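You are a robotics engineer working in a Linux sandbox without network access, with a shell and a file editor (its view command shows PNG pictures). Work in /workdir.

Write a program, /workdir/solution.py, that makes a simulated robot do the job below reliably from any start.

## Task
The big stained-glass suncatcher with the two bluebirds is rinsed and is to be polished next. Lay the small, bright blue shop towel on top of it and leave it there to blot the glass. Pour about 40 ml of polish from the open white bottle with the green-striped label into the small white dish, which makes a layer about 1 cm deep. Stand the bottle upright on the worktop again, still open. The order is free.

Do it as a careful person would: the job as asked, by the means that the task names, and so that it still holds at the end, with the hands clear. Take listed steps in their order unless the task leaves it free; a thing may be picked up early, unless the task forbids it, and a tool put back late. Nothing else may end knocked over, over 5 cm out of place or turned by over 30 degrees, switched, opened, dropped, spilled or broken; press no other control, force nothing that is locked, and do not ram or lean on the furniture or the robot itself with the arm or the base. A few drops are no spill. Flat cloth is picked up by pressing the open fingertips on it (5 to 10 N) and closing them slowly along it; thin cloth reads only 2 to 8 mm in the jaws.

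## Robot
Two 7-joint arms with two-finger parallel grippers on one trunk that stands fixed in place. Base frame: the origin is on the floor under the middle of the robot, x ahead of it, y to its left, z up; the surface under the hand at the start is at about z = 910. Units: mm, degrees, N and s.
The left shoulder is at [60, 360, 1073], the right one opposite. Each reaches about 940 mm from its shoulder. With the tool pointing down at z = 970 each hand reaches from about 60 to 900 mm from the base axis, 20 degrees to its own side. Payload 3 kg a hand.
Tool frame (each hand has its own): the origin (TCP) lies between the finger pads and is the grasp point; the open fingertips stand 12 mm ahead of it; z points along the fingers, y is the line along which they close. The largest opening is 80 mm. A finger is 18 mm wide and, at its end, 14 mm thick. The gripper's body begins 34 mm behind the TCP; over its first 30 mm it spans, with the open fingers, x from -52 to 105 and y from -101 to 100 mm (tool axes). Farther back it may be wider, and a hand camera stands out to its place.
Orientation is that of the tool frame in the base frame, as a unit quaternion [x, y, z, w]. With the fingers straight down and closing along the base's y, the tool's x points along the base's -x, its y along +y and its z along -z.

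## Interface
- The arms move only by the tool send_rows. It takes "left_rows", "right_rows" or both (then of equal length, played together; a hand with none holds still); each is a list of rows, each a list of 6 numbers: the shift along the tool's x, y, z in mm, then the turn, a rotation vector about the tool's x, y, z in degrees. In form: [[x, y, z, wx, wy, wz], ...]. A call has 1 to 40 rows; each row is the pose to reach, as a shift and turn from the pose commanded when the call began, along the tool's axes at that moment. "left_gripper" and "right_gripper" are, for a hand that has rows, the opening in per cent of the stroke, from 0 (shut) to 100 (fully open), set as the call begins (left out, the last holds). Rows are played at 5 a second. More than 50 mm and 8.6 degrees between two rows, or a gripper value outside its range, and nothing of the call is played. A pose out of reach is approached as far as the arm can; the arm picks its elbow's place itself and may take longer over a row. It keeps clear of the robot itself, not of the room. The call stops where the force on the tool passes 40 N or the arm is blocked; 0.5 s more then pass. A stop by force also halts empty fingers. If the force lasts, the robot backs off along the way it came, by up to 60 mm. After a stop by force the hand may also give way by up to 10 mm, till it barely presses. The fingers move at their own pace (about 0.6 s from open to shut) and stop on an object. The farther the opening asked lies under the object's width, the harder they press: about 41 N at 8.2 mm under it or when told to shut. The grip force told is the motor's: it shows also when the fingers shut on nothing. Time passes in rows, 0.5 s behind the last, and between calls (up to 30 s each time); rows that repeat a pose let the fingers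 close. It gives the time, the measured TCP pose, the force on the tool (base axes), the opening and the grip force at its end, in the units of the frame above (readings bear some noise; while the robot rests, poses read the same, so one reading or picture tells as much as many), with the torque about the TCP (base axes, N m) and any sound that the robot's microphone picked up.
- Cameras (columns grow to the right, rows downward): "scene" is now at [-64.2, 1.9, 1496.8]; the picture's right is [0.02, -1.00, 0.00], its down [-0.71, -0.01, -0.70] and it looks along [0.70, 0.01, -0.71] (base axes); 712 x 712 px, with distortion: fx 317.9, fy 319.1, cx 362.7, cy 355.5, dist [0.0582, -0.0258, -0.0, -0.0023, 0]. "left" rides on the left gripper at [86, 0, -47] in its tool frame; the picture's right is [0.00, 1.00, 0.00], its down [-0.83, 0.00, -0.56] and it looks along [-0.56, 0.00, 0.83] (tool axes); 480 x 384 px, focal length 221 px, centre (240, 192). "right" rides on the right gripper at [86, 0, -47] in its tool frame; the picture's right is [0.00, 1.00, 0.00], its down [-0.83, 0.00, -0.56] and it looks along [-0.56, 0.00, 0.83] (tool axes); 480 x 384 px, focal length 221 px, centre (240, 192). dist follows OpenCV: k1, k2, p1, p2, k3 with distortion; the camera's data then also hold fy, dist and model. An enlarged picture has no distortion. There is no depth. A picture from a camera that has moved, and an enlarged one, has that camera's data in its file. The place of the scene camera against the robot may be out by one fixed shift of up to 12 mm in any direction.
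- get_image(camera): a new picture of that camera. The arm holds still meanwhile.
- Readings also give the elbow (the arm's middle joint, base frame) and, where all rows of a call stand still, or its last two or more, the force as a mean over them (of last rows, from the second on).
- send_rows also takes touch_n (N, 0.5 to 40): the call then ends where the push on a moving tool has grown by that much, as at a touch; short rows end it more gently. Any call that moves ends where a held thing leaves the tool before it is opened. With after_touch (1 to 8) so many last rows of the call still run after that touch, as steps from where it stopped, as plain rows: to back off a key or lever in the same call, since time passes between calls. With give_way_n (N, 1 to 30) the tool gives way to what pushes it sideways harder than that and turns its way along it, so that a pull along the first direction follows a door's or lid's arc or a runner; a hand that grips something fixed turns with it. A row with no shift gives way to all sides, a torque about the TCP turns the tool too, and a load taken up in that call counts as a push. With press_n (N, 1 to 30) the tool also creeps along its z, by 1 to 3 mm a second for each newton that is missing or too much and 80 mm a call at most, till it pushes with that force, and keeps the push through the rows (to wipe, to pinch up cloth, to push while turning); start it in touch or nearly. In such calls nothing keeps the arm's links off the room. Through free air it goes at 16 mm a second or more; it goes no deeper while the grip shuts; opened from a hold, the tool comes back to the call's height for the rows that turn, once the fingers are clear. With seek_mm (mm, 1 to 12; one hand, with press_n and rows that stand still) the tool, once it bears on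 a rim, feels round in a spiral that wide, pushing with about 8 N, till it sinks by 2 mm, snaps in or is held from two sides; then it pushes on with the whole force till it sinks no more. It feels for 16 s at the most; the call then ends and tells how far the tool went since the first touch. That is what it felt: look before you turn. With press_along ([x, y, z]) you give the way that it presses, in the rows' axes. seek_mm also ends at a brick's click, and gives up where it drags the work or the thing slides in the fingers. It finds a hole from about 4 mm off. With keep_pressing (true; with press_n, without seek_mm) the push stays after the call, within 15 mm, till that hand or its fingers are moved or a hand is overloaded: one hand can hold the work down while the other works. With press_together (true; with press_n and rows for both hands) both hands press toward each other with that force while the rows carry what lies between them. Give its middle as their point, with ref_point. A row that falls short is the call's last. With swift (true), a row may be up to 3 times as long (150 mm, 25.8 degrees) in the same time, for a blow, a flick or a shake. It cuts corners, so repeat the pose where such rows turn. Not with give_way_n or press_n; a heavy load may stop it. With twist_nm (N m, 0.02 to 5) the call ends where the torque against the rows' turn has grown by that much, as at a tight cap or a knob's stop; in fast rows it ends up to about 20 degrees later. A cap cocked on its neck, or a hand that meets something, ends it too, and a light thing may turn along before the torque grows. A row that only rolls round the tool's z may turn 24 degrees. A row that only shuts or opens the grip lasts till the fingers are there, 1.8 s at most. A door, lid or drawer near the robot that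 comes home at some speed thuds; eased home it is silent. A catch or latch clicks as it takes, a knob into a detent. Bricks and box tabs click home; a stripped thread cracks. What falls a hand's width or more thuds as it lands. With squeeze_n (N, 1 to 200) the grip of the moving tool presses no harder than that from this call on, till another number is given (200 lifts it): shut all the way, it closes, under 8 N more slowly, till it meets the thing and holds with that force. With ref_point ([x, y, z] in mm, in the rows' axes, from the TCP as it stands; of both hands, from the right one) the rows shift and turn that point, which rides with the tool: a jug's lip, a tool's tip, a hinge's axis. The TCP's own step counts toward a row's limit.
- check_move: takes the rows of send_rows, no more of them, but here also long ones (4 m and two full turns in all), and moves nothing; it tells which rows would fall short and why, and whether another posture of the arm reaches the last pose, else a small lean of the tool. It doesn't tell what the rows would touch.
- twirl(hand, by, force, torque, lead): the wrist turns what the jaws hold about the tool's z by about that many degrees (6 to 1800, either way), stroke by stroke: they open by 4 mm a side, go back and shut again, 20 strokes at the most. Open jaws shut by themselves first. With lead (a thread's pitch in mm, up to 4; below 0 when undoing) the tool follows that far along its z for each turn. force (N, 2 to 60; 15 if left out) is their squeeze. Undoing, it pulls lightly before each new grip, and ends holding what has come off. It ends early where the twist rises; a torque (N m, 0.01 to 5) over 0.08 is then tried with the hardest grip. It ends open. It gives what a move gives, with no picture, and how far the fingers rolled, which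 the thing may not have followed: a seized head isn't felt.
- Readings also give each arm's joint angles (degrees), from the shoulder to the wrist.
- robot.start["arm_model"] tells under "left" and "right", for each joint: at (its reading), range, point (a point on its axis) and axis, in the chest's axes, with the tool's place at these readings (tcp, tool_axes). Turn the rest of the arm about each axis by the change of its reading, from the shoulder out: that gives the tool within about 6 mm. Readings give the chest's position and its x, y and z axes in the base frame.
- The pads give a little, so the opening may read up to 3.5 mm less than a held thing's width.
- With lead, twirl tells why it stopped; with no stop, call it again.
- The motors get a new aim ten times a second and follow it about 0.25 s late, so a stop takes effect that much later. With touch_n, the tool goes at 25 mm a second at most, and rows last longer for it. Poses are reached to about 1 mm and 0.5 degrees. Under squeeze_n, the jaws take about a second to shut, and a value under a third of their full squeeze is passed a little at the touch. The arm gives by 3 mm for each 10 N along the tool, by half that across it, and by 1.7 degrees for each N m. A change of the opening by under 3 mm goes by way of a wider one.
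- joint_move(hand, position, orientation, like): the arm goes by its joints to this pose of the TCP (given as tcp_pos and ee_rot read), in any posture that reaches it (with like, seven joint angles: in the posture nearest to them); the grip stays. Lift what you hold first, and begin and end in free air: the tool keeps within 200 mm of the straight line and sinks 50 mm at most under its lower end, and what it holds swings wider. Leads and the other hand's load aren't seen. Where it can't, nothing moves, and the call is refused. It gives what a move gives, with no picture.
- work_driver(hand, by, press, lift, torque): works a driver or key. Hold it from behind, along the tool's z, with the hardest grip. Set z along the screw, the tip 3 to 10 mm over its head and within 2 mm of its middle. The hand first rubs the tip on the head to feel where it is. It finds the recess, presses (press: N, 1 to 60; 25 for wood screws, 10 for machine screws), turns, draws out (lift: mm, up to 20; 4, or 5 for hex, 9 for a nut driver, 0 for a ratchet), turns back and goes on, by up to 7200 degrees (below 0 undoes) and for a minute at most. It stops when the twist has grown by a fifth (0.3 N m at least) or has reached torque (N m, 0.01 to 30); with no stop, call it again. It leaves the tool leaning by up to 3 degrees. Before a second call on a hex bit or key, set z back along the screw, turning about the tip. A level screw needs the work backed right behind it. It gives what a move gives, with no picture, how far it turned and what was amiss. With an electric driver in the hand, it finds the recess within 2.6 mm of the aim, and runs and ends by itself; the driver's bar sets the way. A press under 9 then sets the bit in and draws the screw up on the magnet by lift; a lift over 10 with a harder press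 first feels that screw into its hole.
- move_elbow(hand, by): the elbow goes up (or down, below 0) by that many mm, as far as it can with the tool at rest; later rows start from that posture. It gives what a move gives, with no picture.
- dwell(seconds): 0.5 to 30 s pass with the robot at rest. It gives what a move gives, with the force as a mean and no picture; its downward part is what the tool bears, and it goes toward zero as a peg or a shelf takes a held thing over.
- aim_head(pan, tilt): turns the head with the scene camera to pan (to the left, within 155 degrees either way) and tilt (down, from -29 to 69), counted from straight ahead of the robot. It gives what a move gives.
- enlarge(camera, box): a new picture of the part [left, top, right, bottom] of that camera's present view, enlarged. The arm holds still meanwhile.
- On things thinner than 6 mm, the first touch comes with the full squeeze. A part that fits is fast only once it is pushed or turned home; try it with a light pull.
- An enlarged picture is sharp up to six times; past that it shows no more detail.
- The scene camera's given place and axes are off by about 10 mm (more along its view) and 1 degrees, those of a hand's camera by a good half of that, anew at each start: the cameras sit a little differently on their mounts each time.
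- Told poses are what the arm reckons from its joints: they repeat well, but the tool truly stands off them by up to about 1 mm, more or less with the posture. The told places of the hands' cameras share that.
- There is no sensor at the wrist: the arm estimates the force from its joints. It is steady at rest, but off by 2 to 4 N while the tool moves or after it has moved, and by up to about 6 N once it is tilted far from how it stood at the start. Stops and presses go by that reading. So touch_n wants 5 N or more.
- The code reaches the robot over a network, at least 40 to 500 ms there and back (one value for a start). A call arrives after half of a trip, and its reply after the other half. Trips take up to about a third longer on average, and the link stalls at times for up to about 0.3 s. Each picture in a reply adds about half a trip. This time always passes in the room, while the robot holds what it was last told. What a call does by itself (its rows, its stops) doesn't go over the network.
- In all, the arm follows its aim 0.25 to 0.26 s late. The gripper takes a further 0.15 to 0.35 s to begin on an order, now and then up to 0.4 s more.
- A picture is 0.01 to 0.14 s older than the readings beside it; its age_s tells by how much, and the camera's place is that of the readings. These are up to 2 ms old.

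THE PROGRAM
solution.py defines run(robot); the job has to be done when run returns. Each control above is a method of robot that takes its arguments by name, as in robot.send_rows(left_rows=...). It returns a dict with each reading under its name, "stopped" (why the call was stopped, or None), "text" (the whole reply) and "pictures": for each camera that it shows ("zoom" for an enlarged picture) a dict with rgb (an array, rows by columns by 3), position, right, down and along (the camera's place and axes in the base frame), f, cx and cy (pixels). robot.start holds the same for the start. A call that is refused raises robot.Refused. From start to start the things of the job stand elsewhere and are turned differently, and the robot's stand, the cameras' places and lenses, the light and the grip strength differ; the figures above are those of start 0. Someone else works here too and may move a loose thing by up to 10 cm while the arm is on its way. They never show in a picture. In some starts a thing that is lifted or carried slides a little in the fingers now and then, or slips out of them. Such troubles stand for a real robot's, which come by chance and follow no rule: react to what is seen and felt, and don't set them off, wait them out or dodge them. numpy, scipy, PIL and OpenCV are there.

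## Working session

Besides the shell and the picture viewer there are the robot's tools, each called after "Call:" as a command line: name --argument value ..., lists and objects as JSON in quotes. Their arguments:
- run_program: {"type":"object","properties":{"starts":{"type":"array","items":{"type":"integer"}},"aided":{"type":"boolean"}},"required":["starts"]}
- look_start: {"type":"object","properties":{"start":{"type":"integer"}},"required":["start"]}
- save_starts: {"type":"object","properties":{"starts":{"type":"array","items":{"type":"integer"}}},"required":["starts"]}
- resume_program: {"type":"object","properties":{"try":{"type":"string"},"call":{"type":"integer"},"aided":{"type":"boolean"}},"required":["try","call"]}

Start 0 reads:
t: 0.0
left_tcp_pos: [489.7, 398.4, 1246.6]
left_ee_rot: [0.001, 1.0, 0.0, -0.001]
left_wrist_force: [0.0, 0.0, 0.0]
left_torque: [0.0, 0.0, 0.0]
left_opening: 79.9
left_grasp_force: 0.0
left_joint angles: [-1.3, -22.6, -3.0, 116.3, -1.2, 86.3, -4.1]
left_elbow: [15.0, 362.8, 1396.0]
right_tcp_pos: [565.2, -107.6, 1218.4]
right_ee_rot: [0.0, 1.0, 0.0, 0.0]
right_wrist_force: [0.0, 0.0, 0.0]
right_torque: [0.0, 0.0, 0.0]
right_opening: 79.9
right_grasp_force: 0.0
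right_joint angles: [21.6, 0.6, 5.0, 96.1, -0.1, 83.3, 26.6]
right_elbow: [137.1, -322.0, 1387.9]
chest position: [-0.1, 0.2, 1072.9]
chest axes: [[1.0, -0.0002, 0.0], [0.0002, 1.0, 0.0], [0.0, 0.0, 1.0]]
head pan, tilt: [1.1, 45.6]
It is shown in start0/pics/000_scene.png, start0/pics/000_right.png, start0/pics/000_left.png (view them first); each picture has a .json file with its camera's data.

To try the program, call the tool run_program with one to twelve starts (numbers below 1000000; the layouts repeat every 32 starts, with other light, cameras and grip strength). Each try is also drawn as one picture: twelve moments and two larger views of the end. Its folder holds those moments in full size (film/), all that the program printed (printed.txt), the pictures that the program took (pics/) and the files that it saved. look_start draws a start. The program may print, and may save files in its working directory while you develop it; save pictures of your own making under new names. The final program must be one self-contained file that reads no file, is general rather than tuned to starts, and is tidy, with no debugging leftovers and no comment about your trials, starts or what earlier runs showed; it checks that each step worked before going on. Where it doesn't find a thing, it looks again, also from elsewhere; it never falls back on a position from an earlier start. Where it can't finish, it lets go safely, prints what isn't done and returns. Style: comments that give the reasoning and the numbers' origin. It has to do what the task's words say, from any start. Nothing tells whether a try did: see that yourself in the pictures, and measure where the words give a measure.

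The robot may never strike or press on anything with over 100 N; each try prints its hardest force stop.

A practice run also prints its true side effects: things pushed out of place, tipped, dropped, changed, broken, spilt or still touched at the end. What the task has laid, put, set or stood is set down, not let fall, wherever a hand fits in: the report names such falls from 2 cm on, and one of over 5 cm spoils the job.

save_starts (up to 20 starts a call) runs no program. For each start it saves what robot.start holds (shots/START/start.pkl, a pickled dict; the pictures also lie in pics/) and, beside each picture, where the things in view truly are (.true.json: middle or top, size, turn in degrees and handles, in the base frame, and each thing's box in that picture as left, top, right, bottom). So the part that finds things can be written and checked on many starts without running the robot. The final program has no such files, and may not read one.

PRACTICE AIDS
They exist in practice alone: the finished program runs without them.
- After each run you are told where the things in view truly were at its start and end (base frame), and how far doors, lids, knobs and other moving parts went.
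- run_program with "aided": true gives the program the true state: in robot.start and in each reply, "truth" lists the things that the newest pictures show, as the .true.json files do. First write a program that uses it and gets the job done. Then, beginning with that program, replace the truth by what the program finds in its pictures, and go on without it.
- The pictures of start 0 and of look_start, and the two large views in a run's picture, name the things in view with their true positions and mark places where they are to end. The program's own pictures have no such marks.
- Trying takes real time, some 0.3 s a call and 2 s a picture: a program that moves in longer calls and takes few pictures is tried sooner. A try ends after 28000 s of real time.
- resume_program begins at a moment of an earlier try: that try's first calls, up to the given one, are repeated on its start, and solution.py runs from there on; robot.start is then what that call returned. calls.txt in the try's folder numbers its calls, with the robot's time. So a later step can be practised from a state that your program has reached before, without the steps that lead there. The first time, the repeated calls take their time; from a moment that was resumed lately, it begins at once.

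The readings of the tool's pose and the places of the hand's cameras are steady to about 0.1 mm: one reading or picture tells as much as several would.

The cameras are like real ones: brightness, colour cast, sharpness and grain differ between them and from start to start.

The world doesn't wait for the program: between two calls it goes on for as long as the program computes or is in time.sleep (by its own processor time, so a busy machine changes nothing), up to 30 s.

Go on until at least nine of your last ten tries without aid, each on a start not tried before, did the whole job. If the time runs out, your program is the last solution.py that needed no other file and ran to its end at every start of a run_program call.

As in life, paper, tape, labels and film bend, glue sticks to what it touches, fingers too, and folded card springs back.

```bash
cd /workdir; ls -laR . | head -50; cat start0/pics/*.json; nproc; free -g; python3 -V; pip list 2>/dev/null
```

```text
.:
total 16
drwxr-xr-x  4 agent agent 4096 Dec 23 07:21 .
drwxr-xr-x 22 root  root  4096 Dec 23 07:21 ..
drwxr-xr-x  2 agent agent 4096 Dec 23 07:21 pics
drwxr-xr-x  3 agent agent 4096 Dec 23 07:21 start0

./pics:
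total 8
drwxr-xr-x 2 agent agent 4096 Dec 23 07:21 .
drwxr-xr-x 4 agent agent 4096 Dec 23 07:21 ..

./start0:
total 12
drwxr-xr-x 3 agent agent 4096 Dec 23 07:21 .
drwxr-xr-x 4 agent agent 4096 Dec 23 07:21 ..
drwxr-xr-x 2 agent agent 4096 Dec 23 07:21 pics

./start0/pics:
total 1308
drwxr-xr-x 2 agent agent   4096 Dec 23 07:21 .
drwxr-xr-x 3 agent agent   4096 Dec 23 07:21 ..
-rw-r--r-- 1 agent agent    194 Jan  1  1970 000_left.json
-rw-r--r-- 1 agent agent 341617 Jan  1  1970 000_left.png
-rw-r--r-- 1 agent agent    194 Jan  1  1970 000_right.json
-rw-r--r-- 1 agent agent 311753 Jan  1  1970 000_right.png
-rw-r--r-- 1 agent agent    271 Jan  1  1970 000_scene.json
-rw-r--r-- 1 agent agent 658784 Jan  1  1970 000_scene.png
{"position": [404.1, 398.4, 1293.9], "right": [0.0025, 1.0, 0.0013], "down": [0.8276, -0.0029, 0.5613], "along": [0.5613, -0.0003, -0.8276], "f": 220.8, "cx": 240.0, "cy": 192.0, "age_s": 0.019}{"position": [479.2, -106.8, 1265.7], "right": [0.0004, 1.0, 0.0007], "down": [0.8269, -0.0008, 0.5623], "along": [0.5623, 0.0004, -0.8269], "f": 220.8, "cx": 240.0, "cy": 192.0, "age_s": 0.017}{"position": [-64.2, 1.9, 1496.8], "right": [0.0187, -0.9998, 0.0], "down": [-0.7145, -0.0134, -0.6995], "along": [0.6994, 0.0131, -0.7146], "f": 317.9, "cx": 362.7, "cy": 355.5, "fy": 319.1, "dist": [0.0582, -0.0258, -0.0, -0.0023, 0], "model": "radial", "age_s": 0.034}2
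               total        used        free      shared  buff/cache   available
Mem:               3           0           3           0           0           3
Swap:              0           0           0
Python 3.13.15
```

View /workdir/start0/pics/000_scene.png

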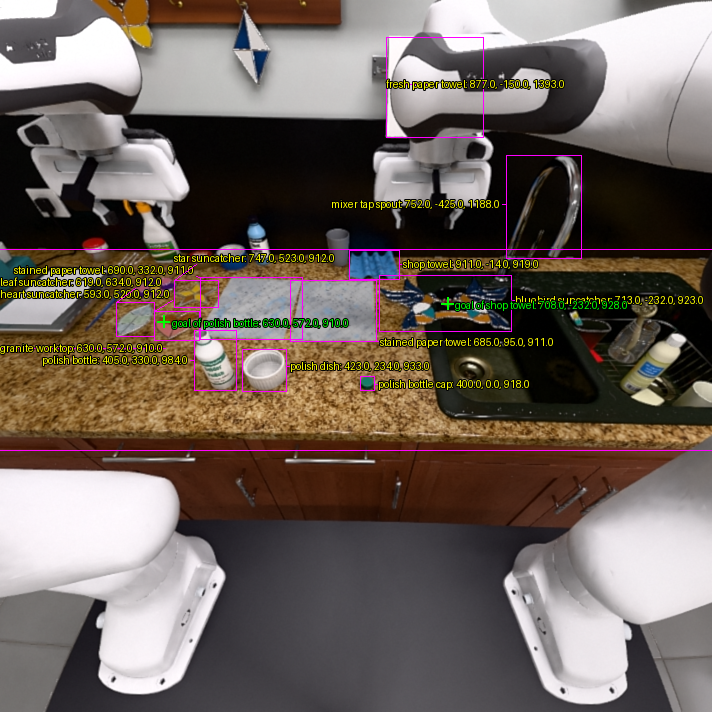

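View /workdir/start0/pics/000_right.png

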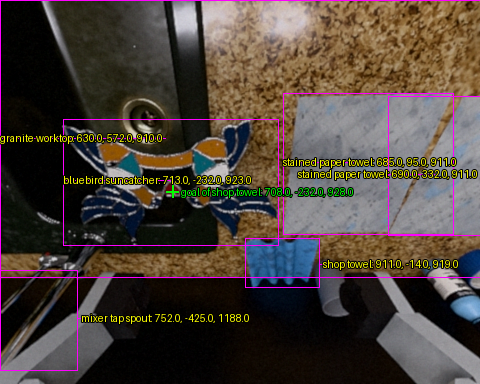

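View /workdir/start0/pics/000_left.png

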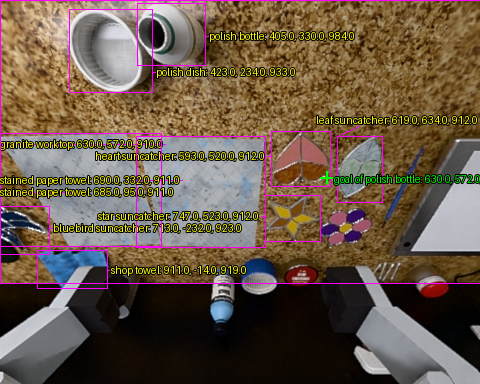

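Call:
save_starts --starts '[0,1,2,3,4,5,6,7,8,9,10,11,12,13,14,15,16,17,18,19]'

```text
shots/0: start.pkl, pics/000_scene.true.json, pics/000_right.true.json, pics/000_left.true.json
shots/1: start.pkl, pics/000_scene.true.json, pics/000_right.true.json, pics/000_left.true.json
shots/2: start.pkl, pics/000_scene.true.json, pics/000_right.true.json, pics/000_left.true.json
shots/3: start.pkl, pics/000_scene.true.json, pics/000_right.true.json, pics/000_left.true.json
shots/4: start.pkl, pics/000_scene.true.json, pics/000_right.true.json, pics/000_left.true.json
shots/5: start.pkl, pics/000_scene.true.json, pics/000_right.true.json, pics/000_left.true.json
shots/6: start.pkl, pics/000_scene.true.json, pics/000_right.true.json, pics/000_left.true.json
shots/7: start.pkl, pics/000_scene.true.json, pics/000_right.true.json, pics/000_left.true.json
shots/8: start.pkl, pics/000_scene.true.json, pics/000_right.true.json, pics/000_left.true.json
shots/9: start.pkl, pics/000_scene.true.json, pics/000_right.true.json, pics/000_left.true.json
shots/10: start.pkl, pics/000_scene.true.json, pics/000_right.true.json, pics/000_left.true.json
shots/11: start.pkl, pics/000_scene.true.json, pics/000_right.true.json, pics/000_left.true.json
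shots/12: start.pkl, pics/000_scene.true.json, pics/000_right.true.json, pics/000_left.true.json
shots/13: start.pkl, pics/000_scene.true.json, pics/000_right.true.json, pics/000_left.true.json
shots/14: start.pkl, pics/000_scene.true.json, pics/000_right.true.json, pics/000_left.true.json
shots/15: start.pkl, pics/000_scene.true.json, pics/000_right.true.json, pics/000_left.true.json
shots/16: start.pkl, pics/000_scene.true.json, pics/000_right.true.json, pics/000_left.true.json
shots/17: start.pkl, pics/000_scene.true.json, pics/000_right.true.json, pics/000_left.true.json
shots/18: start.pkl, pics/000_scene.true.json, pics/000_right.true.json, pics/000_left.true.json
shots/19: start.pkl, pics/000_scene.true.json, pics/000_right.true.json, pics/000_left.true.json
```

```bash
cd /workdir; ls -R shots | head -30; python3 -c "
import numpy, scipy, cv2, PIL; print(numpy.__version__, scipy.__version__, cv2.__version__, PIL.__version__)"; cat shots/0/pics/*scene*.true.json
```

```text
shots:
0
1
10
11
12
13
14
15
16
17
18
19
2
3
4
5
6
7
8
9

shots/0:
pics
start.pkl

shots/0/pics:
000_left.json
000_left.png
000_left.true.json
2.3.5 1.16.1 4.12.0 12.3.0
{"time_s": 0.0, "things": [{"name": "shop towel", "centre": [911.0, -14.0, 919.0], "corners": [[984.0, -77.0, 937.0], [981.0, 60.0, 925.0], [841.0, 64.0, 916.0], [846.0, -98.0, 922.0]], "top_z": 937.0, "own_corners": [[841.0, 64.0, 916.0], [846.0, -98.0, 922.0], [984.0, -77.0, 937.0], [981.0, 60.0, 925.0]], "lies_open": 0.82, "box": [349, 250, 399, 279]}, {"name": "bluebird suncatcher", "centre": [713.0, -232.0, 923.0], "size": [391.0, 262.0, 5.0], "yaw": -88.0, "tilt": 0, "foot_top_z": [920.0, 925.0], "box": [379, 275, 511, 331]}, {"name": "polish bottle", "centre": [405.0, 330.0, 984.0], "size": [52.0, 52.0, 148.0], "yaw":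 -76.0, "tilt": 0, "foot_top_z": [910.0, 1058.0], "box": [194, 330, 236, 390]}, {"name": "polish dish", "centre": [423.0, 234.0, 933.0], "size": [90.0, 88.0, 46.0], "yaw": 7.0, "tilt": 0, "foot_top_z": [910.0, 956.0], "box": [242, 349, 286, 391]}, {"name": "granite worktop", "top": [630.0, 572.0, 910.0], "size": [1439.0, 705.0], "yaw": -90.0, "box": [-26, 249, 723, 450]}, {"name": "polish bottle cap", "centre": [400.0, 0.0, 918.0], "size": [31.0, 31.0, 16.0], "yaw": -90.0, "tilt": 0, "foot_top_z": [910.0, 926.0], "box": [360, 376, 374, 390]}, {"name": "fresh paper towel", "centre": [877.0, -150.0, 1393.0], "corners": [[945.0, -263.0, 1446.0], [945.0, -37.0, 1446.0], [859.0, -37.0, 1289.0], [858.0, -263.0, 1289.0]], "top_z": 1455.0, "own_corners": [[859.0, -37.0, 1289.0], [858.0, -263.0, 1289.0], [945.0, -263.0, 1446.0], [945.0, -37.0, 1446.0]], "lies_open": 0.42, "box": [386, 37, 483, 137]}, {"name": "mixer tap spout", "centre": [752.0, -425.0, 1188.0], "handles": [[630.0, -425.0, 1143.0]], "moves": "turns", "axis": [0.0, 0.0, 1.0], "pivot": [840.0, -425.0, 1010.0], "now": 0.0, "shut_open": [0.0, 60.0], "box": [506, 155, 581, 258]}, {"name": "heart suncatcher", "centre": [593.0, 520.0, 912.0], "size": [110.0, 107.0, 5.0], "yaw": -82.0, "tilt": 0, "foot_top_z": [910.0, 915.0], "box": [154, 311, 199, 340]}, {"name": "stained paper towel", "centre": [685.0, 95.0, 911.0], "corners": [[827.0, -15.0, 912.0], [821.0, 212.0, 911.0], [543.0, 205.0, 910.0], [549.0, -22.0, 911.0]], "top_z": 912.0, "own_corners": [[543.0, 205.0, 910.0], [549.0, -22.0, 911.0], [827.0, -15.0, 912.0], [821.0, 212.0, 911.0]], "lies_open": 1.0, "box": [290, 280, 376, 341]}, {"name": "stained paper towel", "centre": [690.0, 332.0, 911.0], "corners": [[832.0, 442.0, 910.0], [554.0, 449.0, 910.0], [548.0, 222.0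, 910.0], [826.0, 214.0, 911.0]], "top_z": 913.0, "own_corners": [[554.0, 449.0, 910.0], [548.0, 222.0, 910.0], [826.0, 214.0, 911.0], [832.0, 442.0, 910.0]], "lies_open": 1.0, "box": [200, 277, 302, 339]}, {"name": "leaf suncatcher", "centre": [619.0, 634.0, 912.0], "size": [78.0, 144.0, 5.0], "yaw": -96.0, "tilt": 0, "foot_top_z": [910.0, 915.0], "box": [116, 302, 154, 336]}, {"name": "star suncatcher", "centre": [747.0, 523.0, 912.0], "size": [122.0, 128.0, 5.0], "yaw": -76.0, "tilt": 0, "foot_top_z": [910.0, 915.0], "box": [174, 280, 218, 307]}]}
```

Call:
save_starts --starts '[20,21,22,23,24,25,26,27,28,29,30,31]'

```text
shots/20: start.pkl, pics/000_scene.true.json, pics/000_right.true.json, pics/000_left.true.json
shots/21: start.pkl, pics/000_scene.true.json, pics/000_right.true.json, pics/000_left.true.json
shots/22: start.pkl, pics/000_scene.true.json, pics/000_right.true.json, pics/000_left.true.json
shots/23: start.pkl, pics/000_scene.true.json, pics/000_right.true.json, pics/000_left.true.json
shots/24: start.pkl, pics/000_scene.true.json, pics/000_right.true.json, pics/000_left.true.json
shots/25: start.pkl, pics/000_scene.true.json, pics/000_right.true.json, pics/000_left.true.json
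shots/26: start.pkl, pics/000_scene.true.json, pics/000_right.true.json, pics/000_left.true.json
shots/27: start.pkl, pics/000_scene.true.json, pics/000_right.true.json, pics/000_left.true.json
shots/28: start.pkl, pics/000_scene.true.json, pics/000_right.true.json, pics/000_left.true.json
shots/29: start.pkl, pics/000_scene.true.json, pics/000_right.true.json, pics/000_left.true.json
shots/30: start.pkl, pics/000_scene.true.json, pics/000_right.true.json, pics/000_left.true.json
shots/31: start.pkl, pics/000_scene.true.json, pics/000_right.true.json, pics/000_left.true.json
```

```bash
cd /workdir; cat > tab.py <<'E'
import json,glob,pickle,sys
for s in range(32):
    T={}
    for c in ('scene','left','right'):
        try: d=json.load(open(f'shots/{s}/pics/000_{c}.true.json'))
        except: continue
        for t in d['things']: T.setdefault(t['name'],t)
    g=lambda n,k='centre': T.get(n,{}).get(k)
    print(s,'tow',g('shop towel'),g('shop towel','top_z'),'sun',g('bluebird suncatcher'),g('bluebird suncatcher','yaw'),'bot',g('polish bottle'),g('polish bottle','size'),'dish',g('polish dish'),g('polish dish','size'),'cap',g('polish bottle cap'),'top',g('granite worktop','top'),g('granite worktop','yaw'))
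E
python3 tab.py; python3 -c "
import pickle
d=pickle.load(open('shots/0/start.pkl','rb'))
for k,v in d.items():
    if k!='pictures': print(k,':',v)
print({k:{a:(b if a!='rgb' else b.shape) for a,b in v.items()} for k,v in d['pictures'].items()})"
```

```text
0 tow [911.0, -14.0, 919.0] 937.0 sun [713.0, -232.0, 923.0] -88.0 bot [405.0, 330.0, 984.0] [52.0, 52.0, 148.0] dish [423.0, 234.0, 933.0] [90.0, 88.0, 46.0] cap [400.0, 0.0, 918.0] top [630.0, 572.0, 910.0] -90.0
1 tow [861.0, -64.0, 919.0] 937.0 sun [663.0, -282.0, 923.0] -88.0 bot [277.0, -32.0, 984.0] [52.0, 52.0, 148.0] dish [298.0, 283.0, 933.0] [90.0, 88.0, 46.0] cap None top [580.0, 522.0, 910.0] -90.0
2 tow [861.0, -14.0, 919.0] 937.0 sun [663.0, -232.0, 923.0] -88.0 bot [296.0, 161.0, 984.0] [52.0, 52.0, 148.0] dish [292.0, 304.0, 933.0] [90.0, 88.0, 46.0] cap [350.0, 0.0, 918.0] top [580.0, 572.0, 910.0] -90.0
3 tow [861.0, -14.0, 919.0] 937.0 sun [663.0, -232.0, 923.0] -88.0 bot [325.0, 225.0, 984.0] [52.0, 52.0, 148.0] dish [367.0, 356.0, 933.0] [90.0, 88.0, 46.0] cap [350.0, 0.0, 918.0] top [580.0, 572.0, 910.0] -90.0
4 tow [911.0, 36.0, 919.0] 937.0 sun [713.0, -182.0, 923.0] -88.0 bot [339.0, 167.0, 984.0] [52.0, 52.0, 148.0] dish [462.0, 682.0, 933.0] [90.0, 88.0, 46.0] cap [400.0, 50.0, 918.0] top [629.0, 622.0, 910.0] -90.0
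5 tow [861.0, -14.0, 919.0] 937.0 sun [663.0, -232.0, 923.0] -88.0 bot [369.0, 186.0, 984.0] [52.0, 52.0, 148.0] dish [395.0, 340.0, 933.0] [90.0, 88.0, 46.0] cap [350.0, 0.0, 918.0] top [580.0, 572.0, 910.0] -90.0
6 tow [911.0, -14.0, 919.0] 937.0 sun [713.0, -232.0, 923.0] -88.0 bot [471.0, 107.0, 984.0] [52.0, 52.0, 148.0] dish [348.0, 244.0, 933.0] [90.0, 88.0, 46.0] cap [400.0, 0.0, 918.0] top [629.0, 573.0, 910.0] -90.0
7 tow [911.0, -114.0, 919.0] 937.0 sun [713.0, -332.0, 923.0] -88.0 bot [338.0, 108.0, 984.0] [52.0, 52.0, 148.0] dish [331.0, 337.0, 933.0] [90.0, 88.0, 46.0] cap [400.0, -100.0, 918.0] top [630.0, 472.0, 910.0] -90.0
8 tow [911.0, -14.0, 919.0] 937.0 sun [713.0, -232.0, 923.0] -88.0 bot [324.0, -9.0, 984.0] [52.0, 52.0, 148.0] dish [321.0, 181.0, 933.0] [90.0, 88.0, 46.0] cap [400.0, 0.0, 918.0] top [630.0, 572.0, 910.0] -90.0
9 tow [911.0, -14.0, 919.0] 937.0 sun [713.0, -232.0, 923.0] -88.0 bot [493.0, 253.0, 984.0] [52.0, 52.0, 148.0] dish [467.0, 368.0, 933.0] [90.0, 88.0, 46.0] cap [400.0, 0.0, 918.0] top [630.0, 572.0, 910.0] -90.0
10 tow [861.0, -14.0, 919.0] 937.0 sun [663.0, -232.0, 923.0] -88.0 bot [303.0, 65.0, 984.0] [52.0, 52.0, 148.0] dish [339.0, 350.0, 933.0] [90.0, 88.0, 46.0] cap [350.0, 0.0, 918.0] top [580.0, 572.0, 910.0] -90.0
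11 tow [911.0, -14.0, 919.0] 937.0 sun [713.0, -232.0, 923.0] -88.0 bot [455.0, 115.0, 984.0] [52.0, 52.0, 148.0] dish [389.0, 241.0, 933.0] [90.0, 88.0, 46.0] cap [400.0, 0.0, 918.0] top [630.0, 572.0, 910.0] -90.0
12 tow [911.0, -14.0, 919.0] 937.0 sun [713.0, -232.0, 923.0] -88.0 bot [360.0, 59.0, 984.0] [52.0, 52.0, 148.0] dish [460.0, 319.0, 933.0] [90.0, 88.0, 46.0] cap [400.0, 0.0, 918.0] top [630.0, 572.0, 910.0] -90.0
13 tow [911.0, -14.0, 919.0] 937.0 sun [713.0, -232.0, 923.0] -88.0 bot [477.0, 48.0, 984.0] [52.0, 52.0, 148.0] dish [408.0, 424.0, 933.0] [90.0, 88.0, 46.0] cap [400.0, 0.0, 918.0] top [630.0, 572.0, 910.0] -90.0
14 tow [911.0, -114.0, 919.0] 937.0 sun [713.0, -332.0, 923.0] -88.0 bot [376.0, -9.0, 984.0] [52.0, 52.0, 148.0] dish [313.0, 344.0, 933.0] [90.0, 88.0, 46.0] cap [400.0, -100.0, 918.0] top [630.0, 472.0, 910.0] -90.0
15 tow [911.0, -14.0, 919.0] 937.0 sun [713.0, -232.0, 923.0] -88.0 bot [349.0, 141.0, 984.0] [52.0, 52.0, 148.0] dish [357.0, 321.0, 933.0] [90.0, 88.0, 46.0] cap [400.0, 0.0, 918.0] top [629.0, 573.0, 910.0] -90.0
16 tow [861.0, 36.0, 919.0] 937.0 sun [663.0, -182.0, 923.0] -88.0 bot [427.0, 262.0, 984.0] [52.0, 52.0, 148.0] dish [304.0, 299.0, 933.0] [90.0, 88.0, 46.0] cap [350.0, 50.0, 918.0] top [580.0, 622.0, 910.0] -90.0
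17 tow [911.0, 36.0, 919.0] 937.0 sun [713.0, -182.0, 923.0] -88.0 bot [418.0, 289.0, 984.0] [52.0, 52.0, 148.0] dish [441.0, 499.0, 933.0] [90.0, 88.0, 46.0] cap [400.0, 50.0, 918.0] top [629.0, 622.0, 910.0] -90.0
18 tow [911.0, -14.0, 919.0] 937.0 sun [713.0, -232.0, 923.0] -88.0 bot [501.0, 219.0, 984.0] [52.0, 52.0, 148.0] dish [477.0, 369.0, 933.0] [90.0, 88.0, 46.0] cap [400.0, 0.0, 918.0] top [630.0, 572.0, 910.0] -90.0
19 tow [861.0, -14.0, 919.0] 937.0 sun [663.0, -232.0, 923.0] -88.0 bot [444.0, 75.0, 984.0] [52.0, 52.0, 148.0] dish [414.0, 422.0, 933.0] [90.0, 88.0, 46.0] cap [350.0, 0.0, 918.0] top [580.0, 572.0, 910.0] -90.0
20 tow [861.0, -164.0, 919.0] 937.0 sun [663.0, -382.0, 923.0] -88.0 bot [265.0, -6.0, 984.0] [52.0, 52.0, 148.0] dish [385.0, 327.0, 933.0] [90.0, 88.0, 46.0] cap [350.0, -150.0, 918.0] top [580.0, 422.0, 910.0] -90.0
21 tow [911.0, -14.0, 919.0] 937.0 sun [713.0, -232.0, 923.0] -88.0 bot [486.0, -10.0, 984.0] [52.0, 52.0, 148.0] dish [461.0, 360.0, 933.0] [90.0, 88.0, 46.0] cap [400.0, 0.0, 918.0] top [629.0, 573.0, 910.0] -90.0
22 tow [911.0, -14.0, 919.0] 937.0 sun [713.0, -232.0, 923.0] -88.0 bot [452.0, 149.0, 984.0] [52.0, 52.0, 148.0] dish [370.0, 356.0, 933.0] [90.0, 88.0, 46.0] cap [400.0, 0.0, 918.0] top [629.0, 573.0, 910.0] -90.0
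23 tow [911.0, -14.0, 919.0] 937.0 sun [713.0, -232.0, 923.0] -88.0 bot [438.0, 182.0, 984.0] [52.0, 52.0, 148.0] dish [335.0, 371.0, 933.0] [90.0, 88.0, 46.0] cap [400.0, 0.0, 918.0] top [630.0, 572.0, 910.0] -90.0
24 tow [911.0, -64.0, 919.0] 937.0 sun [713.0, -282.0, 923.0] -88.0 bot [498.0, 129.0, 984.0] [52.0, 52.0, 148.0] dish [414.0, 428.0, 933.0] [90.0, 88.0, 46.0] cap [400.0, -50.0, 918.0] top [630.0, 522.0, 910.0] -90.0
25 tow [861.0, -64.0, 919.0] 937.0 sun [663.0, -282.0, 923.0] -88.0 bot [449.0, 214.0, 984.0] [52.0, 52.0, 148.0] dish [318.0, 302.0, 933.0] [90.0, 88.0, 46.0] cap [350.0, -50.0, 918.0] top [580.0, 523.0, 910.0] -90.0
26 tow [861.0, -64.0, 919.0] 937.0 sun [663.0, -282.0, 923.0] -88.0 bot [272.0, 307.0, 984.0] [52.0, 52.0, 148.0] dish [379.0, 297.0, 933.0] [90.0, 88.0, 46.0] cap [350.0, -50.0, 918.0] top [580.0, 522.0, 910.0] -90.0
27 tow [861.0, -64.0, 919.0] 937.0 sun [663.0, -282.0, 923.0] -88.0 bot [321.0, 130.0, 984.0] [52.0, 52.0, 148.0] dish [324.0, 513.0, 933.0] [90.0, 88.0, 46.0] cap [350.0, -50.0, 918.0] top [580.0, 522.0, 910.0] -90.0
28 tow [861.0, -64.0, 919.0] 937.0 sun [663.0, -282.0, 923.0] -88.0 bot [298.0, 82.0, 984.0] [52.0, 52.0, 148.0] dish [427.0, 380.0, 933.0] [90.0, 88.0, 46.0] cap [350.0, -50.0, 918.0] top [580.0, 522.0, 910.0] -90.0
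29 tow [911.0, -64.0, 919.0] 937.0 sun [713.0, -282.0, 923.0] -88.0 bot [407.0, 154.0, 984.0] [52.0, 52.0, 148.0] dish [355.0, 38.0, 933.0] [90.0, 88.0, 46.0] cap [400.0, -50.0, 918.0] top [629.0, 523.0, 910.0] -90.0
30 tow [861.0, -14.0, 919.0] 937.0 sun [663.0, -232.0, 923.0] -88.0 bot [295.0, 179.0, 984.0] [52.0, 52.0, 148.0] dish [303.0, 416.0, 933.0] [90.0, 88.0, 46.0] cap [350.0, 0.0, 918.0] top [580.0, 572.0, 910.0] -90.0
31 tow [861.0, -64.0, 919.0] 937.0 sun [663.0, -282.0, 923.0] -88.0 bot [437.0, 26.0, 984.0] [52.0, 52.0, 148.0] dish [351.0, 465.0, 933.0] [90.0, 88.0, 46.0] cap [350.0, -50.0, 918.0] top [580.0, 523.0, 910.0] -90.0
stopped : None
text : t: 0.0
left_tcp_pos: [489.7, 398.4, 1246.6]
left_ee_rot: [0.001, 1.0, 0.0, -0.001]
left_wrist_force: [0.0, 0.0, 0.0]
left_torque: [0.0, 0.0, 0.0]
left_opening: 79.9
left_grasp_force: 0.0
left_joint angles: [-1.3, -22.6, -3.0, 116.3, -1.2, 86.3, -4.1]
left_elbow: [15.0, 362.8, 1396.0]
right_tcp_pos: [565.2, -107.6, 1218.4]
right_ee_rot: [0.0, 1.0, 0.0, 0.0]
right_wrist_force: [0.0, 0.0, 0.0]
right_torque: [0.0, 0.0, 0.0]
right_opening: 79.9
right_grasp_force: 0.0
right_joint angles: [21.6, 0.6, 5.0, 96.1, -0.1, 83.3, 26.6]
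right_elbow: [137.1, -322.0, 1387.9]
chest position: [-0.1, 0.2, 1072.9]
chest axes: [[1.0, -0.0002, 0.0], [0.0002, 1.0, 0.0], [0.0, 0.0, 1.0]]
head pan, tilt: [1.1, 45.6]
t : 0.0
left_tcp_pos : [489.7, 398.4, 1246.6]
left_ee_rot : [0.001, 1.0, 0.0, -0.001]
left_wrist_force : [0.0, 0.0, 0.0]
left_torque : [0.0, 0.0, 0.0]
left_opening : 79.9
left_grasp_force : 0.0
left_joint angles : [-1.3, -22.6, -3.0, 116.3, -1.2, 86.3, -4.1]
left_elbow : [15.0, 362.8, 1396.0]
right_tcp_pos : [565.2, -107.6, 1218.4]
right_ee_rot : [0.0, 1.0, 0.0, 0.0]
right_wrist_force : [0.0, 0.0, 0.0]
right_torque : [0.0, 0.0, 0.0]
right_opening : 79.9
right_grasp_force : 0.0
right_joint angles : [21.6, 0.6, 5.0, 96.1, -0.1, 83.3, 26.6]
right_elbow : [137.1, -322.0, 1387.9]
chest position : [-0.1, 0.2, 1072.9]
chest axes : [[1.0, -0.0002, 0.0], [0.0002, 1.0, 0.0], [0.0, 0.0, 1.0]]
head pan, tilt : [1.1, 45.6]
arm_model : {'left': {'at': [-1.32, -22.6, -3.01, 116.3, -1.18, 86.33, -4.14], 'range': [[-164.0, 164.0], [-99.0, 99.0], [-164.0, 164.0], [6.0, 174.0], [-164.0, 164.0], [-33.0, 179.0], [-209.0, 119.0]], 'point': [[60.0, 360.0, 0.0], [60.0, 360.0, 0.0], [-61.4, 357.2, 291.7], [14.6, 363.3, 323.4], [402.0, 392.2, 380.7], [402.0, 392.2, 380.7], [489.7, 398.4, 273.7]], 'axis': [[0.0, 0.0, -1.0], [-0.0231, 0.9997, 0.0], [0.3841, 0.0089, -0.9232], [-0.0715, 0.9972, -0.0202], [-0.9954, -0.0701, 0.065], [-0.0702, 0.9975, 0.0004], [0.001, -0.0003, 1.0]], 'slides': [False, False, False, False, False, False, False], 'tcp': [489.6, 398.5, 173.7], 'tool_axes': [[-1.0, 0.002, 0.001], [0.002, 1.0, 0.0003], [-0.001, 0.0003, -1.0]]}, 'right': {'at': [21.59, 0.57, 5.01, 96.13, -0.06, 83.28, 26.6], 'range': [[-164.0, 164.0], [-99.0, 99.0], [-164.0, 164.0], [6.0, 174.0], [-164.0, 164.0], [-33.0, 179.0], [-209.0, 119.0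]], 'point': [[60.0, -360.0, 0.0], [60.0, -360.0, 0.0], [62.9, -358.8, 316.0], [136.7, -321.9, 315.2], [486.3, -146.9, 352.3], [486.3, -146.9, 352.3], [565.0, -107.4, 245.4]], 'axis': [[0.0, 0.0, 1.0], [-0.368, 0.9298, 0.0], [0.0092, 0.0037, 1.0], [-0.4478, 0.8942, 0.0009], [0.888, 0.4448, -0.1166], [-0.4479, 0.8941, -0.0002], [0.0005, 0.0, -1.0]], 'slides': [False, False, False, False, False, False, False], 'tcp': [565.1, -107.4, 145.4], 'tool_axes': [[-1.0, -0.0001, -0.0005], [-0.0001, 1.0, 0.0], [0.0005, 0.0, -1.0]]}}
{'scene': {'position': array([ -64.2,    1.9, 1496.8]), 'right': array([ 0.0187, -0.9998,  0.    ]), 'down': array([-0.7145, -0.0134, -0.6995]), 'along': array([ 0.6994,  0.0131, -0.7146]), 'f': 317.9, 'cx': 362.7, 'cy': 355.5, 'fy': 319.1, 'dist': array([ 0.0582, -0.0258, -0.    , -0.0023,  0.    ]), 'model': 'radial', 'age_s': 0.034, 'rgb': (712, 712, 3)}, 'right': {'position': array([ 479.2, -106.8, 1265.7]), 'right': array([4.e-04, 1.e+00, 7.e-04]), 'down': array([ 8.269e-01, -8.000e-04,  5.623e-01]), 'along': array([ 5.623e-01,  4.000e-04, -8.269e-01]), 'f': 220.8, 'cx': 240.0, 'cy': 192.0, 'age_s': 0.017, 'rgb': (384, 480, 3)}, 'left': {'position': array([ 404.1,  398.4, 1293.9]), 'right': array([0.0025, 1.    , 0.0013]), 'down': array([ 0.8276, -0.0029,  0.5613]), 'along': array([ 5.613e-01, -3.000e-04, -8.276e-01]), 'f': 220.8, 'cx': 240.0, 'cy': 192.0, 'age_s': 0.019, 'rgb': (384, 480, 3)}}
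```

```bash
cd /workdir; cat > mont.py <<'E'
import sys,cv2,numpy as np
def mont(files,out,cols,crop=None,scale=1):
    ims=[]
    for f in files:
        im=cv2.imread(f)
        if crop: im=im[crop[1]:crop[3],crop[0]:crop[2]]
        if scale!=1: im=cv2.resize(im,None,fx=scale,fy=scale,interpolation=cv2.INTER_CUBIC if scale>1 else cv2.INTER_AREA)
        ims.append(im)
    h=max(i.shape[0] for i in ims); w=max(i.shape[1] for i in ims)
    rows=(len(ims)+cols-1)//cols
    M=np.zeros((rows*h,cols*w,3),np.uint8)
    for k,i in enumerate(ims): M[k//cols*h:k//cols*h+i.shape[0],k%cols*w:k%cols*w+i.shape[1]]=i
    cv2.imwrite(out,M)
if __name__=='__main__':
    mont(sys.argv[4:],sys.argv[1],int(sys.argv[2]),scale=float(sys.argv[3]))
E
mkdir -p v; python3 -c "
from mont import mont
mont([f'shots/{s}/pics/000_scene.png' for s in range(0,8)],'v/a.png',2,crop=(0,120,712,500))
"
```

```text
(no output)
```

View /workdir/v/a.png

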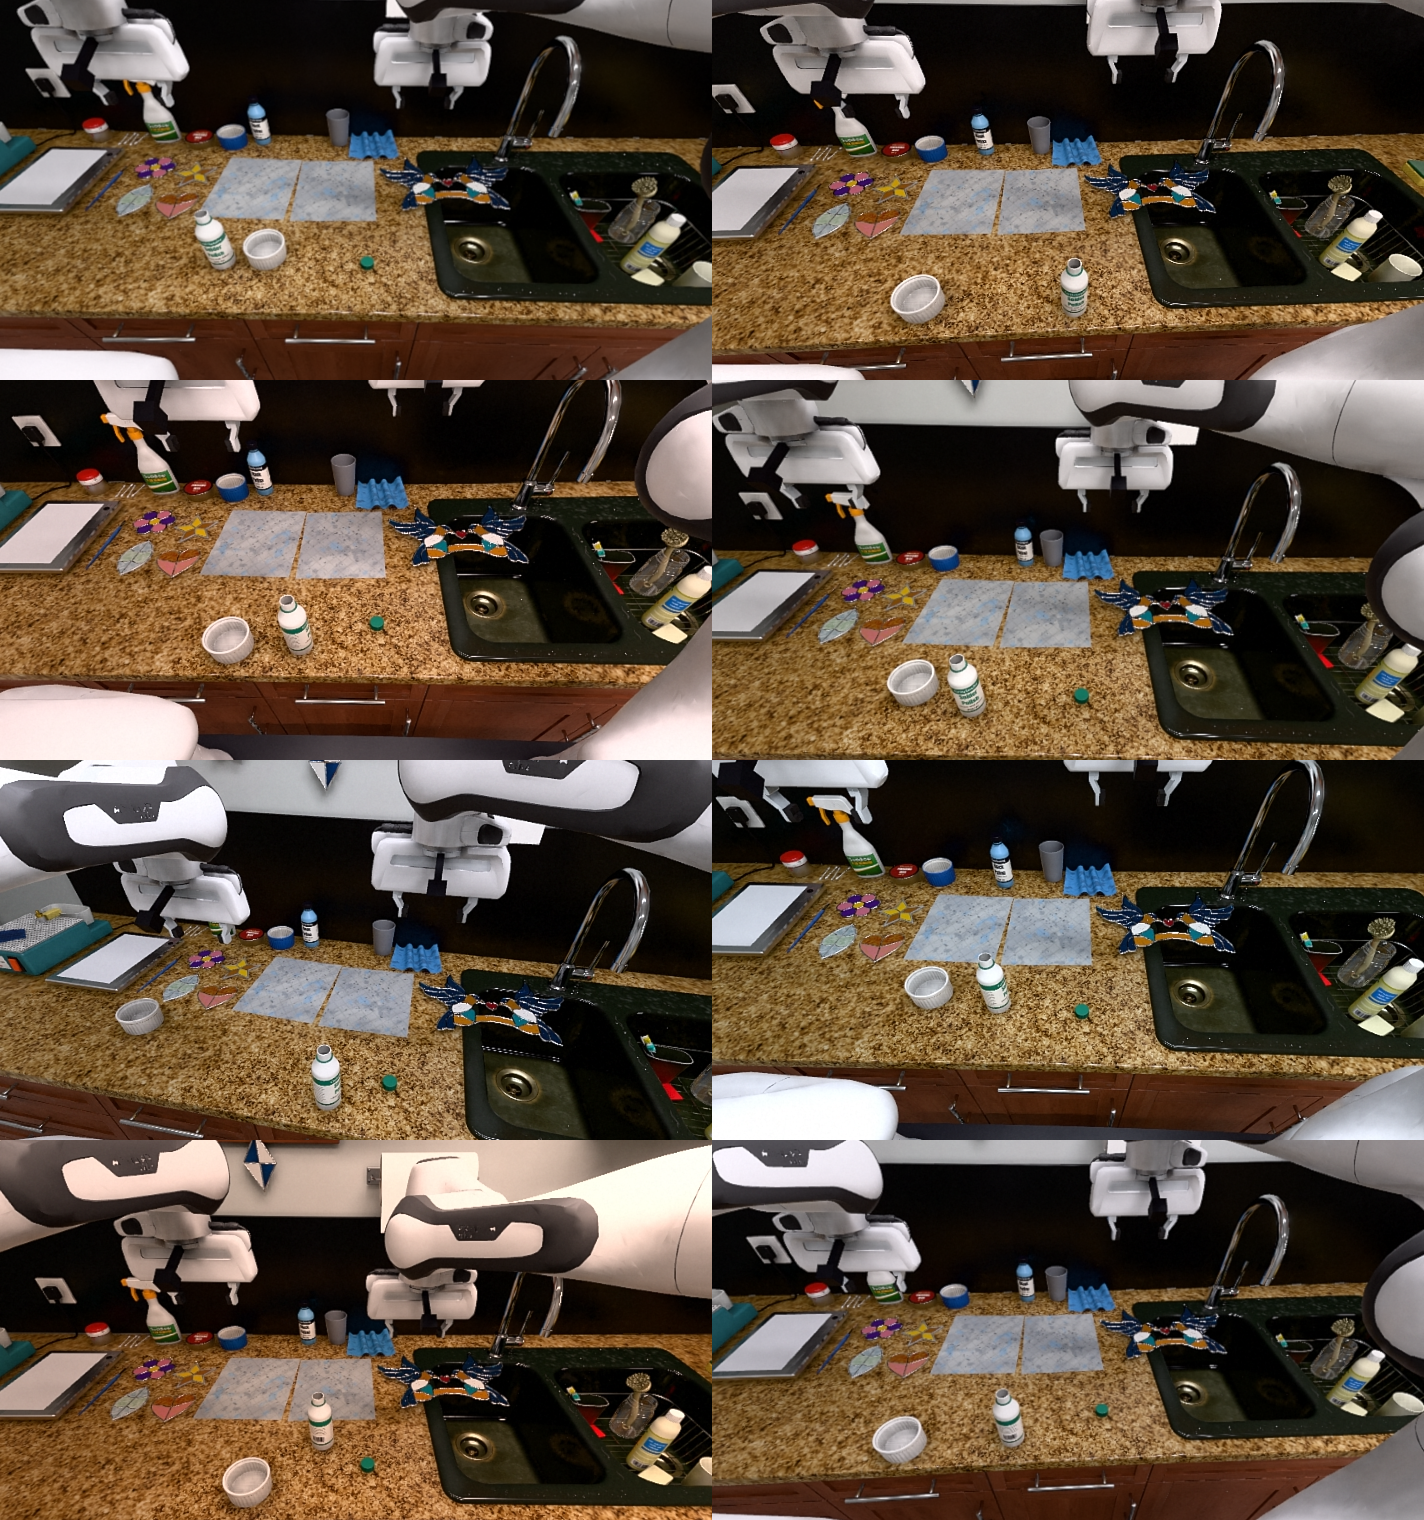

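Call:
look_start --start 1

```text
t: 0.0
left_tcp_pos: [507.0, 314.6, 1227.7]
left_ee_rot: [0.0, 1.0, 0.0, 0.0]
left_wrist_force: [0.0, 0.0, 0.0]
left_torque: [0.0, 0.0, 0.0]
left_opening: 80.1
left_grasp_force: 0.1
left_joint angles: [0.0, -20.0, 4.8, 116.6, 1.6, 83.3, 4.3]
left_elbow: [29.0, 353.0, 1398.1]
right_tcp_pos: [511.1, -164.3, 1283.9]
right_ee_rot: [0.001, 1.0, 0.0, 0.0]
right_wrist_force: [0.0, 0.0, 0.0]
right_torque: [0.0, 0.0, 0.0]
right_opening: 80.1
right_grasp_force: 0.1
right_joint angles: [17.8, -10.8, 5.0, 99.4, 0.9, 91.4, 22.8]
right_elbow: [77.9, -347.0, 1399.0]
chest position: [0.1, -0.1, 1073.1]
chest axes: [[1.0, -0.0002, 0.0], [0.0002, 1.0, 0.0], [0.0, 0.0, 1.0]]
head pan, tilt: [-2.4, 46.4]
pictures: runs/003_start1/pics/000_scene.png, runs/003_start1/pics/000_right.png, runs/003_start1/pics/000_left.png
```

```bash
cd /workdir; cat > solution.py <<'E'
import numpy as np, cv2
def run(robot):
    s=robot.start
    T={}
    print(type(s.get('truth')), str(s.get('truth'))[:1500])
    for name,box in (('tow',[315,215,435,305]),('sun',[370,255,520,345]),('bd',[180,310,300,410])):
        r=robot.enlarge(camera='scene',box=box)
        print(r['text']); print({k:{a:(b if a!='rgb' else b.shape) for a,b in v.items()} for k,v in r['pictures'].items()})
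    r=robot.enlarge(camera='left',box=[50,0,220,110])
    print({k:{a:(b if a!='rgb' else b.shape) for a,b in v.items()} for k,v in r['pictures'].items()})
    r=robot.enlarge(camera='right',box=[220,210,360,320])
    r=robot.send_rows(left_rows=[[0,0,10,0,0,0],[0,0,20,0,0,0]])
    print(r['text']); print(list(r.keys()), list(r['pictures']))
    r=robot.check_move(left_rows=[[-400,-400,300,0,0,0]])
    print(r['text']); print({k:v for k,v in r.items() if k!='text'})
    r=robot.dwell(seconds=1)
    print(r['text'])
    r=robot.aim_head(pan=0,tilt=50)
    print(r['text'], list(r['pictures']))
    r=robot.get_image(camera='left')
    print(r['text'], list(r.keys()))
    print(dir(robot))
E
```

```text
(no output)
```

Call:
run_program --starts '[0]' --aided true

```text
start 0: the program ran to its end; ended at 6 s after 10 calls; force stops 0; side effects: none; picture: runs/004_start0/film.png
truly, at the start (base frame, mm): shop towel middle [911.0, -14.0, 919.0], its own corners [[841.0, 64.0, 916.0], [846.0, -98.0, 922.0], [984.0, -77.0, 937.0], [981.0, 60.0, 925.0]], 82% lying open; bluebird suncatcher middle [713.0, -232.0, 923.0], turned -88.0 degrees; polish bottle middle [405.0, 330.0, 984.0], turned -76.0 degrees; polish dish middle [423.0, 234.0, 933.0], turned 7.0 degrees; granite worktop top [630.0, 572.0, 910.0], turned -90.0 degrees; polish bottle cap middle [400.0, 0.0, 918.0], turned -90.0 degrees; fresh paper towel middle [877.0, -150.0, 1393.0], its own corners [[859.0, -37.0, 1289.0], [858.0, -263.0, 1289.0], [945.0, -263.0, 1446.0], [945.0, -37.0, 1446.0]], 42% lying open; mixer tap spout middle [752.0, -425.0, 1188.0], turned to 0.0 degrees (shut 0.0, open 60.0); heart suncatcher middle [593.0, 520.0, 912.0], turned -82.0 degrees; stained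 paper towel middle [685.0, 95.0, 911.0], its own corners [[543.0, 205.0, 910.0], [549.0, -22.0, 911.0], [827.0, -15.0, 912.0], [821.0, 212.0, 911.0]], 100% lying open; stained paper towel middle [690.0, 332.0, 911.0], its own corners [[554.0, 449.0, 910.0], [548.0, 222.0, 910.0], [826.0, 214.0, 911.0], [832.0, 442.0, 910.0]], 100% lying open; leaf suncatcher middle [619.0, 634.0, 912.0], turned -96.0 degrees; star suncatcher middle [747.0, 523.0, 912.0], turned -76.0 degrees
truly, at the end (base frame, mm): shop towel middle [911.0, -14.0, 919.0], its own corners [[841.0, 64.0, 916.0], [846.0, -98.0, 922.0], [984.0, -77.0, 937.0], [981.0, 60.0, 925.0]], 82% lying open; bluebird suncatcher middle [713.0, -232.0, 923.0], turned -88.0 degrees; polish bottle middle [405.0, 330.0, 984.0], turned -76.0 degrees; polish dish middle [423.0, 234.0, 933.0], turned 7.0 degrees; granite worktop top [630.0, 572.0, 910.0], turned -90.0 degrees; heart suncatcher middle [593.0, 520.0, 912.0], turned -82.0 degrees; polish bottle cap middle [400.0, 0.0, 918.0], turned -90.0 degrees; fresh paper towel middle [877.0, -150.0, 1393.0], its own corners [[859.0, -37.0, 1289.0], [858.0, -263.0, 1289.0], [945.0, -263.0, 1446.0], [945.0, -37.0, 1446.0]], 42% lying open; mixer tap spout middle [752.0, -425.0, 1188.0], turned to 0.0 degrees (shut 0.0, open 60.0); stained paper towel middle [690.0, 332.0, 911.0], its own corners [[554.0, 449.0, 910.0], [548.0, 222.0, 910.0], [826.0, 214.0, 911.0], [832.0, 442.0, 910.0]], 100% lying open; stained paper towel middle [685.0, 95.0, 911.0], its own corners [[543.0, 205.0, 910.0], [549.0, -22.0, 911.0], [827.0, -15.0, 912.0], [821.0, 212.0, 911.0]], 100% lying open; leaf suncatcher middle [619.0, 634.0, 912.0], turned -96.0 degrees; star suncatcher middle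 [747.0, 523.0, 912.0], turned -76.0 degrees; supply unit drawer middle [514.0, 480.0, 788.0], slid to 0.0 (shut 0.0, open 475.0)
truly, parts that move: mixer tap spout turns from 0 (shut) to 60 (open) degrees: 0 at the start, 0 to 0 on the way, 0 at the end; supply unit drawer slides from 0 (shut) to 475 (open) mm: 0 at the start, 0 to 0 on the way, 0 at the end
.0}, {'name': 'leaf suncatcher', 'centre': [619.0, 634.0, 912.0], 'size': [78.0, 144.0, 5.0], 'yaw': -96.0, 'tilt': 0, 'foot_top_z': [910.0, 915.0]}, {'name': 'star suncatcher', 'centre': [747.0, 523.0, 912.0], 'size': [122.0, 128.0, 5.0], 'yaw': -76.0, 'tilt': 0, 'foot_top_z': [910.0, 915.0]}, {'name': 'supply unit drawer', 'centre': [514.0, 480.0, 788.0], 'handles': [[267.0, 480.0, 804.0]], 'moves': 'slides', 'axis': [-1.0, 0.0, 0.0], 'now': 0.0, 'shut_open': [0.0, 475.0]}], 'pictures': {}}
t: 4.1
left_tcp_pos: [489.8, 398.2, 1226.5]
left_ee_rot: [0.001, 1.0, 0.0, -0.001]
left_wrist_force: [-0.6, -0.7, 0.0]
left_mean force: [-0.92, -0.72, 0.06]
left_torque: [0.0, -0.12, -0.16]
left_opening: 79.9
left_grasp_force: 0.1
left_joint angles: [-1.3, -23.0, -3.0, 119.6, -1.2, 83.4, -4.1]
left_elbow: [12.1, 363.0, 1396.0]
right_tcp_pos: [565.2, -107.6, 1218.4]
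right_ee_rot: [0.0, 1.0, 0.0, 0.0]
right_wrist_force: [0.1, -1.9, 1.4]
right_mean force: [-0.15, -1.8, 1.61]
right_torque: [0.22, 0.01, 0.06]
right_opening: 79.9
right_grasp_force: 0.1
right_joint angles: [21.6, 0.6, 5.0, 96.1, -0.1, 83.3, 26.6]
right_elbow: [137.1, -322.0, 1387.9]
chest position: [-0.1, 0.2, 1072.9]
chest axes: [[1.0, 0.0, 0.0], [0.0, 1.0, 0.0], [0.0, 0.0, 1.0]]
head pan, tilt: [1.1, 45.6]
t: 5.3
left_tcp_pos: [489.8, 398.2, 1226.5]
left_ee_rot: [0.001, 1.0, 0.0, -0.001]
left_wrist_force: [-0.7, -0.7, -0.1]
left_torque: [0.02, -0.14, -0.16]
left_opening: 79.9
left_grasp_force: 0.0
left_joint angles: [-1.3, -23.0, -3.0, 119.6, -1.2, 83.4, -4.1]
left_elbow: [12.1, 363.0, 1396.0]
right_tcp_pos: [565.2, -107.6, 1218.4]
right_ee_rot: [0.0, 1.0, 0.0, 0.0]
right_wrist_force: [-0.3, -1.8, 1.3]
right_torque: [0.23, -0.07, 0.08]
right_opening: 79.9
right_grasp_force: 0.1
right_joint angles: [21.6, 0.6, 5.0, 96.1, -0.1, 83.3, 26.6]
right_elbow: [137.1, -322.0, 1387.9]
chest position: [-0.1, 0.2, 1072.9]
chest axes: [[1.0, 0.0, 0.0], [0.0, 1.0, 0.0], [0.0, 0.0, 1.0]]
head pan, tilt: [0.0, 50.1] []
taken ['stopped', 'text', 'taken', 'truth', 'pictures']
['Refused', '__class__', '__delattr__', '__dict__', '__dir__', '__doc__', '__eq__', '__firstlineno__', '__format__', '__ge__', '__getattr__', '__getattribute__', '__getstate__', '__gt__', '__hash__', '__init__', '__init_subclass__', '__le__', '__lt__', '__module__', '__ne__', '__new__', '__reduce__', '__reduce_ex__', '__repr__', '__setattr__', '__sizeof__', '__static_attributes__', '__str__', '__subclasshook__', '__weakref__', '_answer', '_n', 'start']
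```

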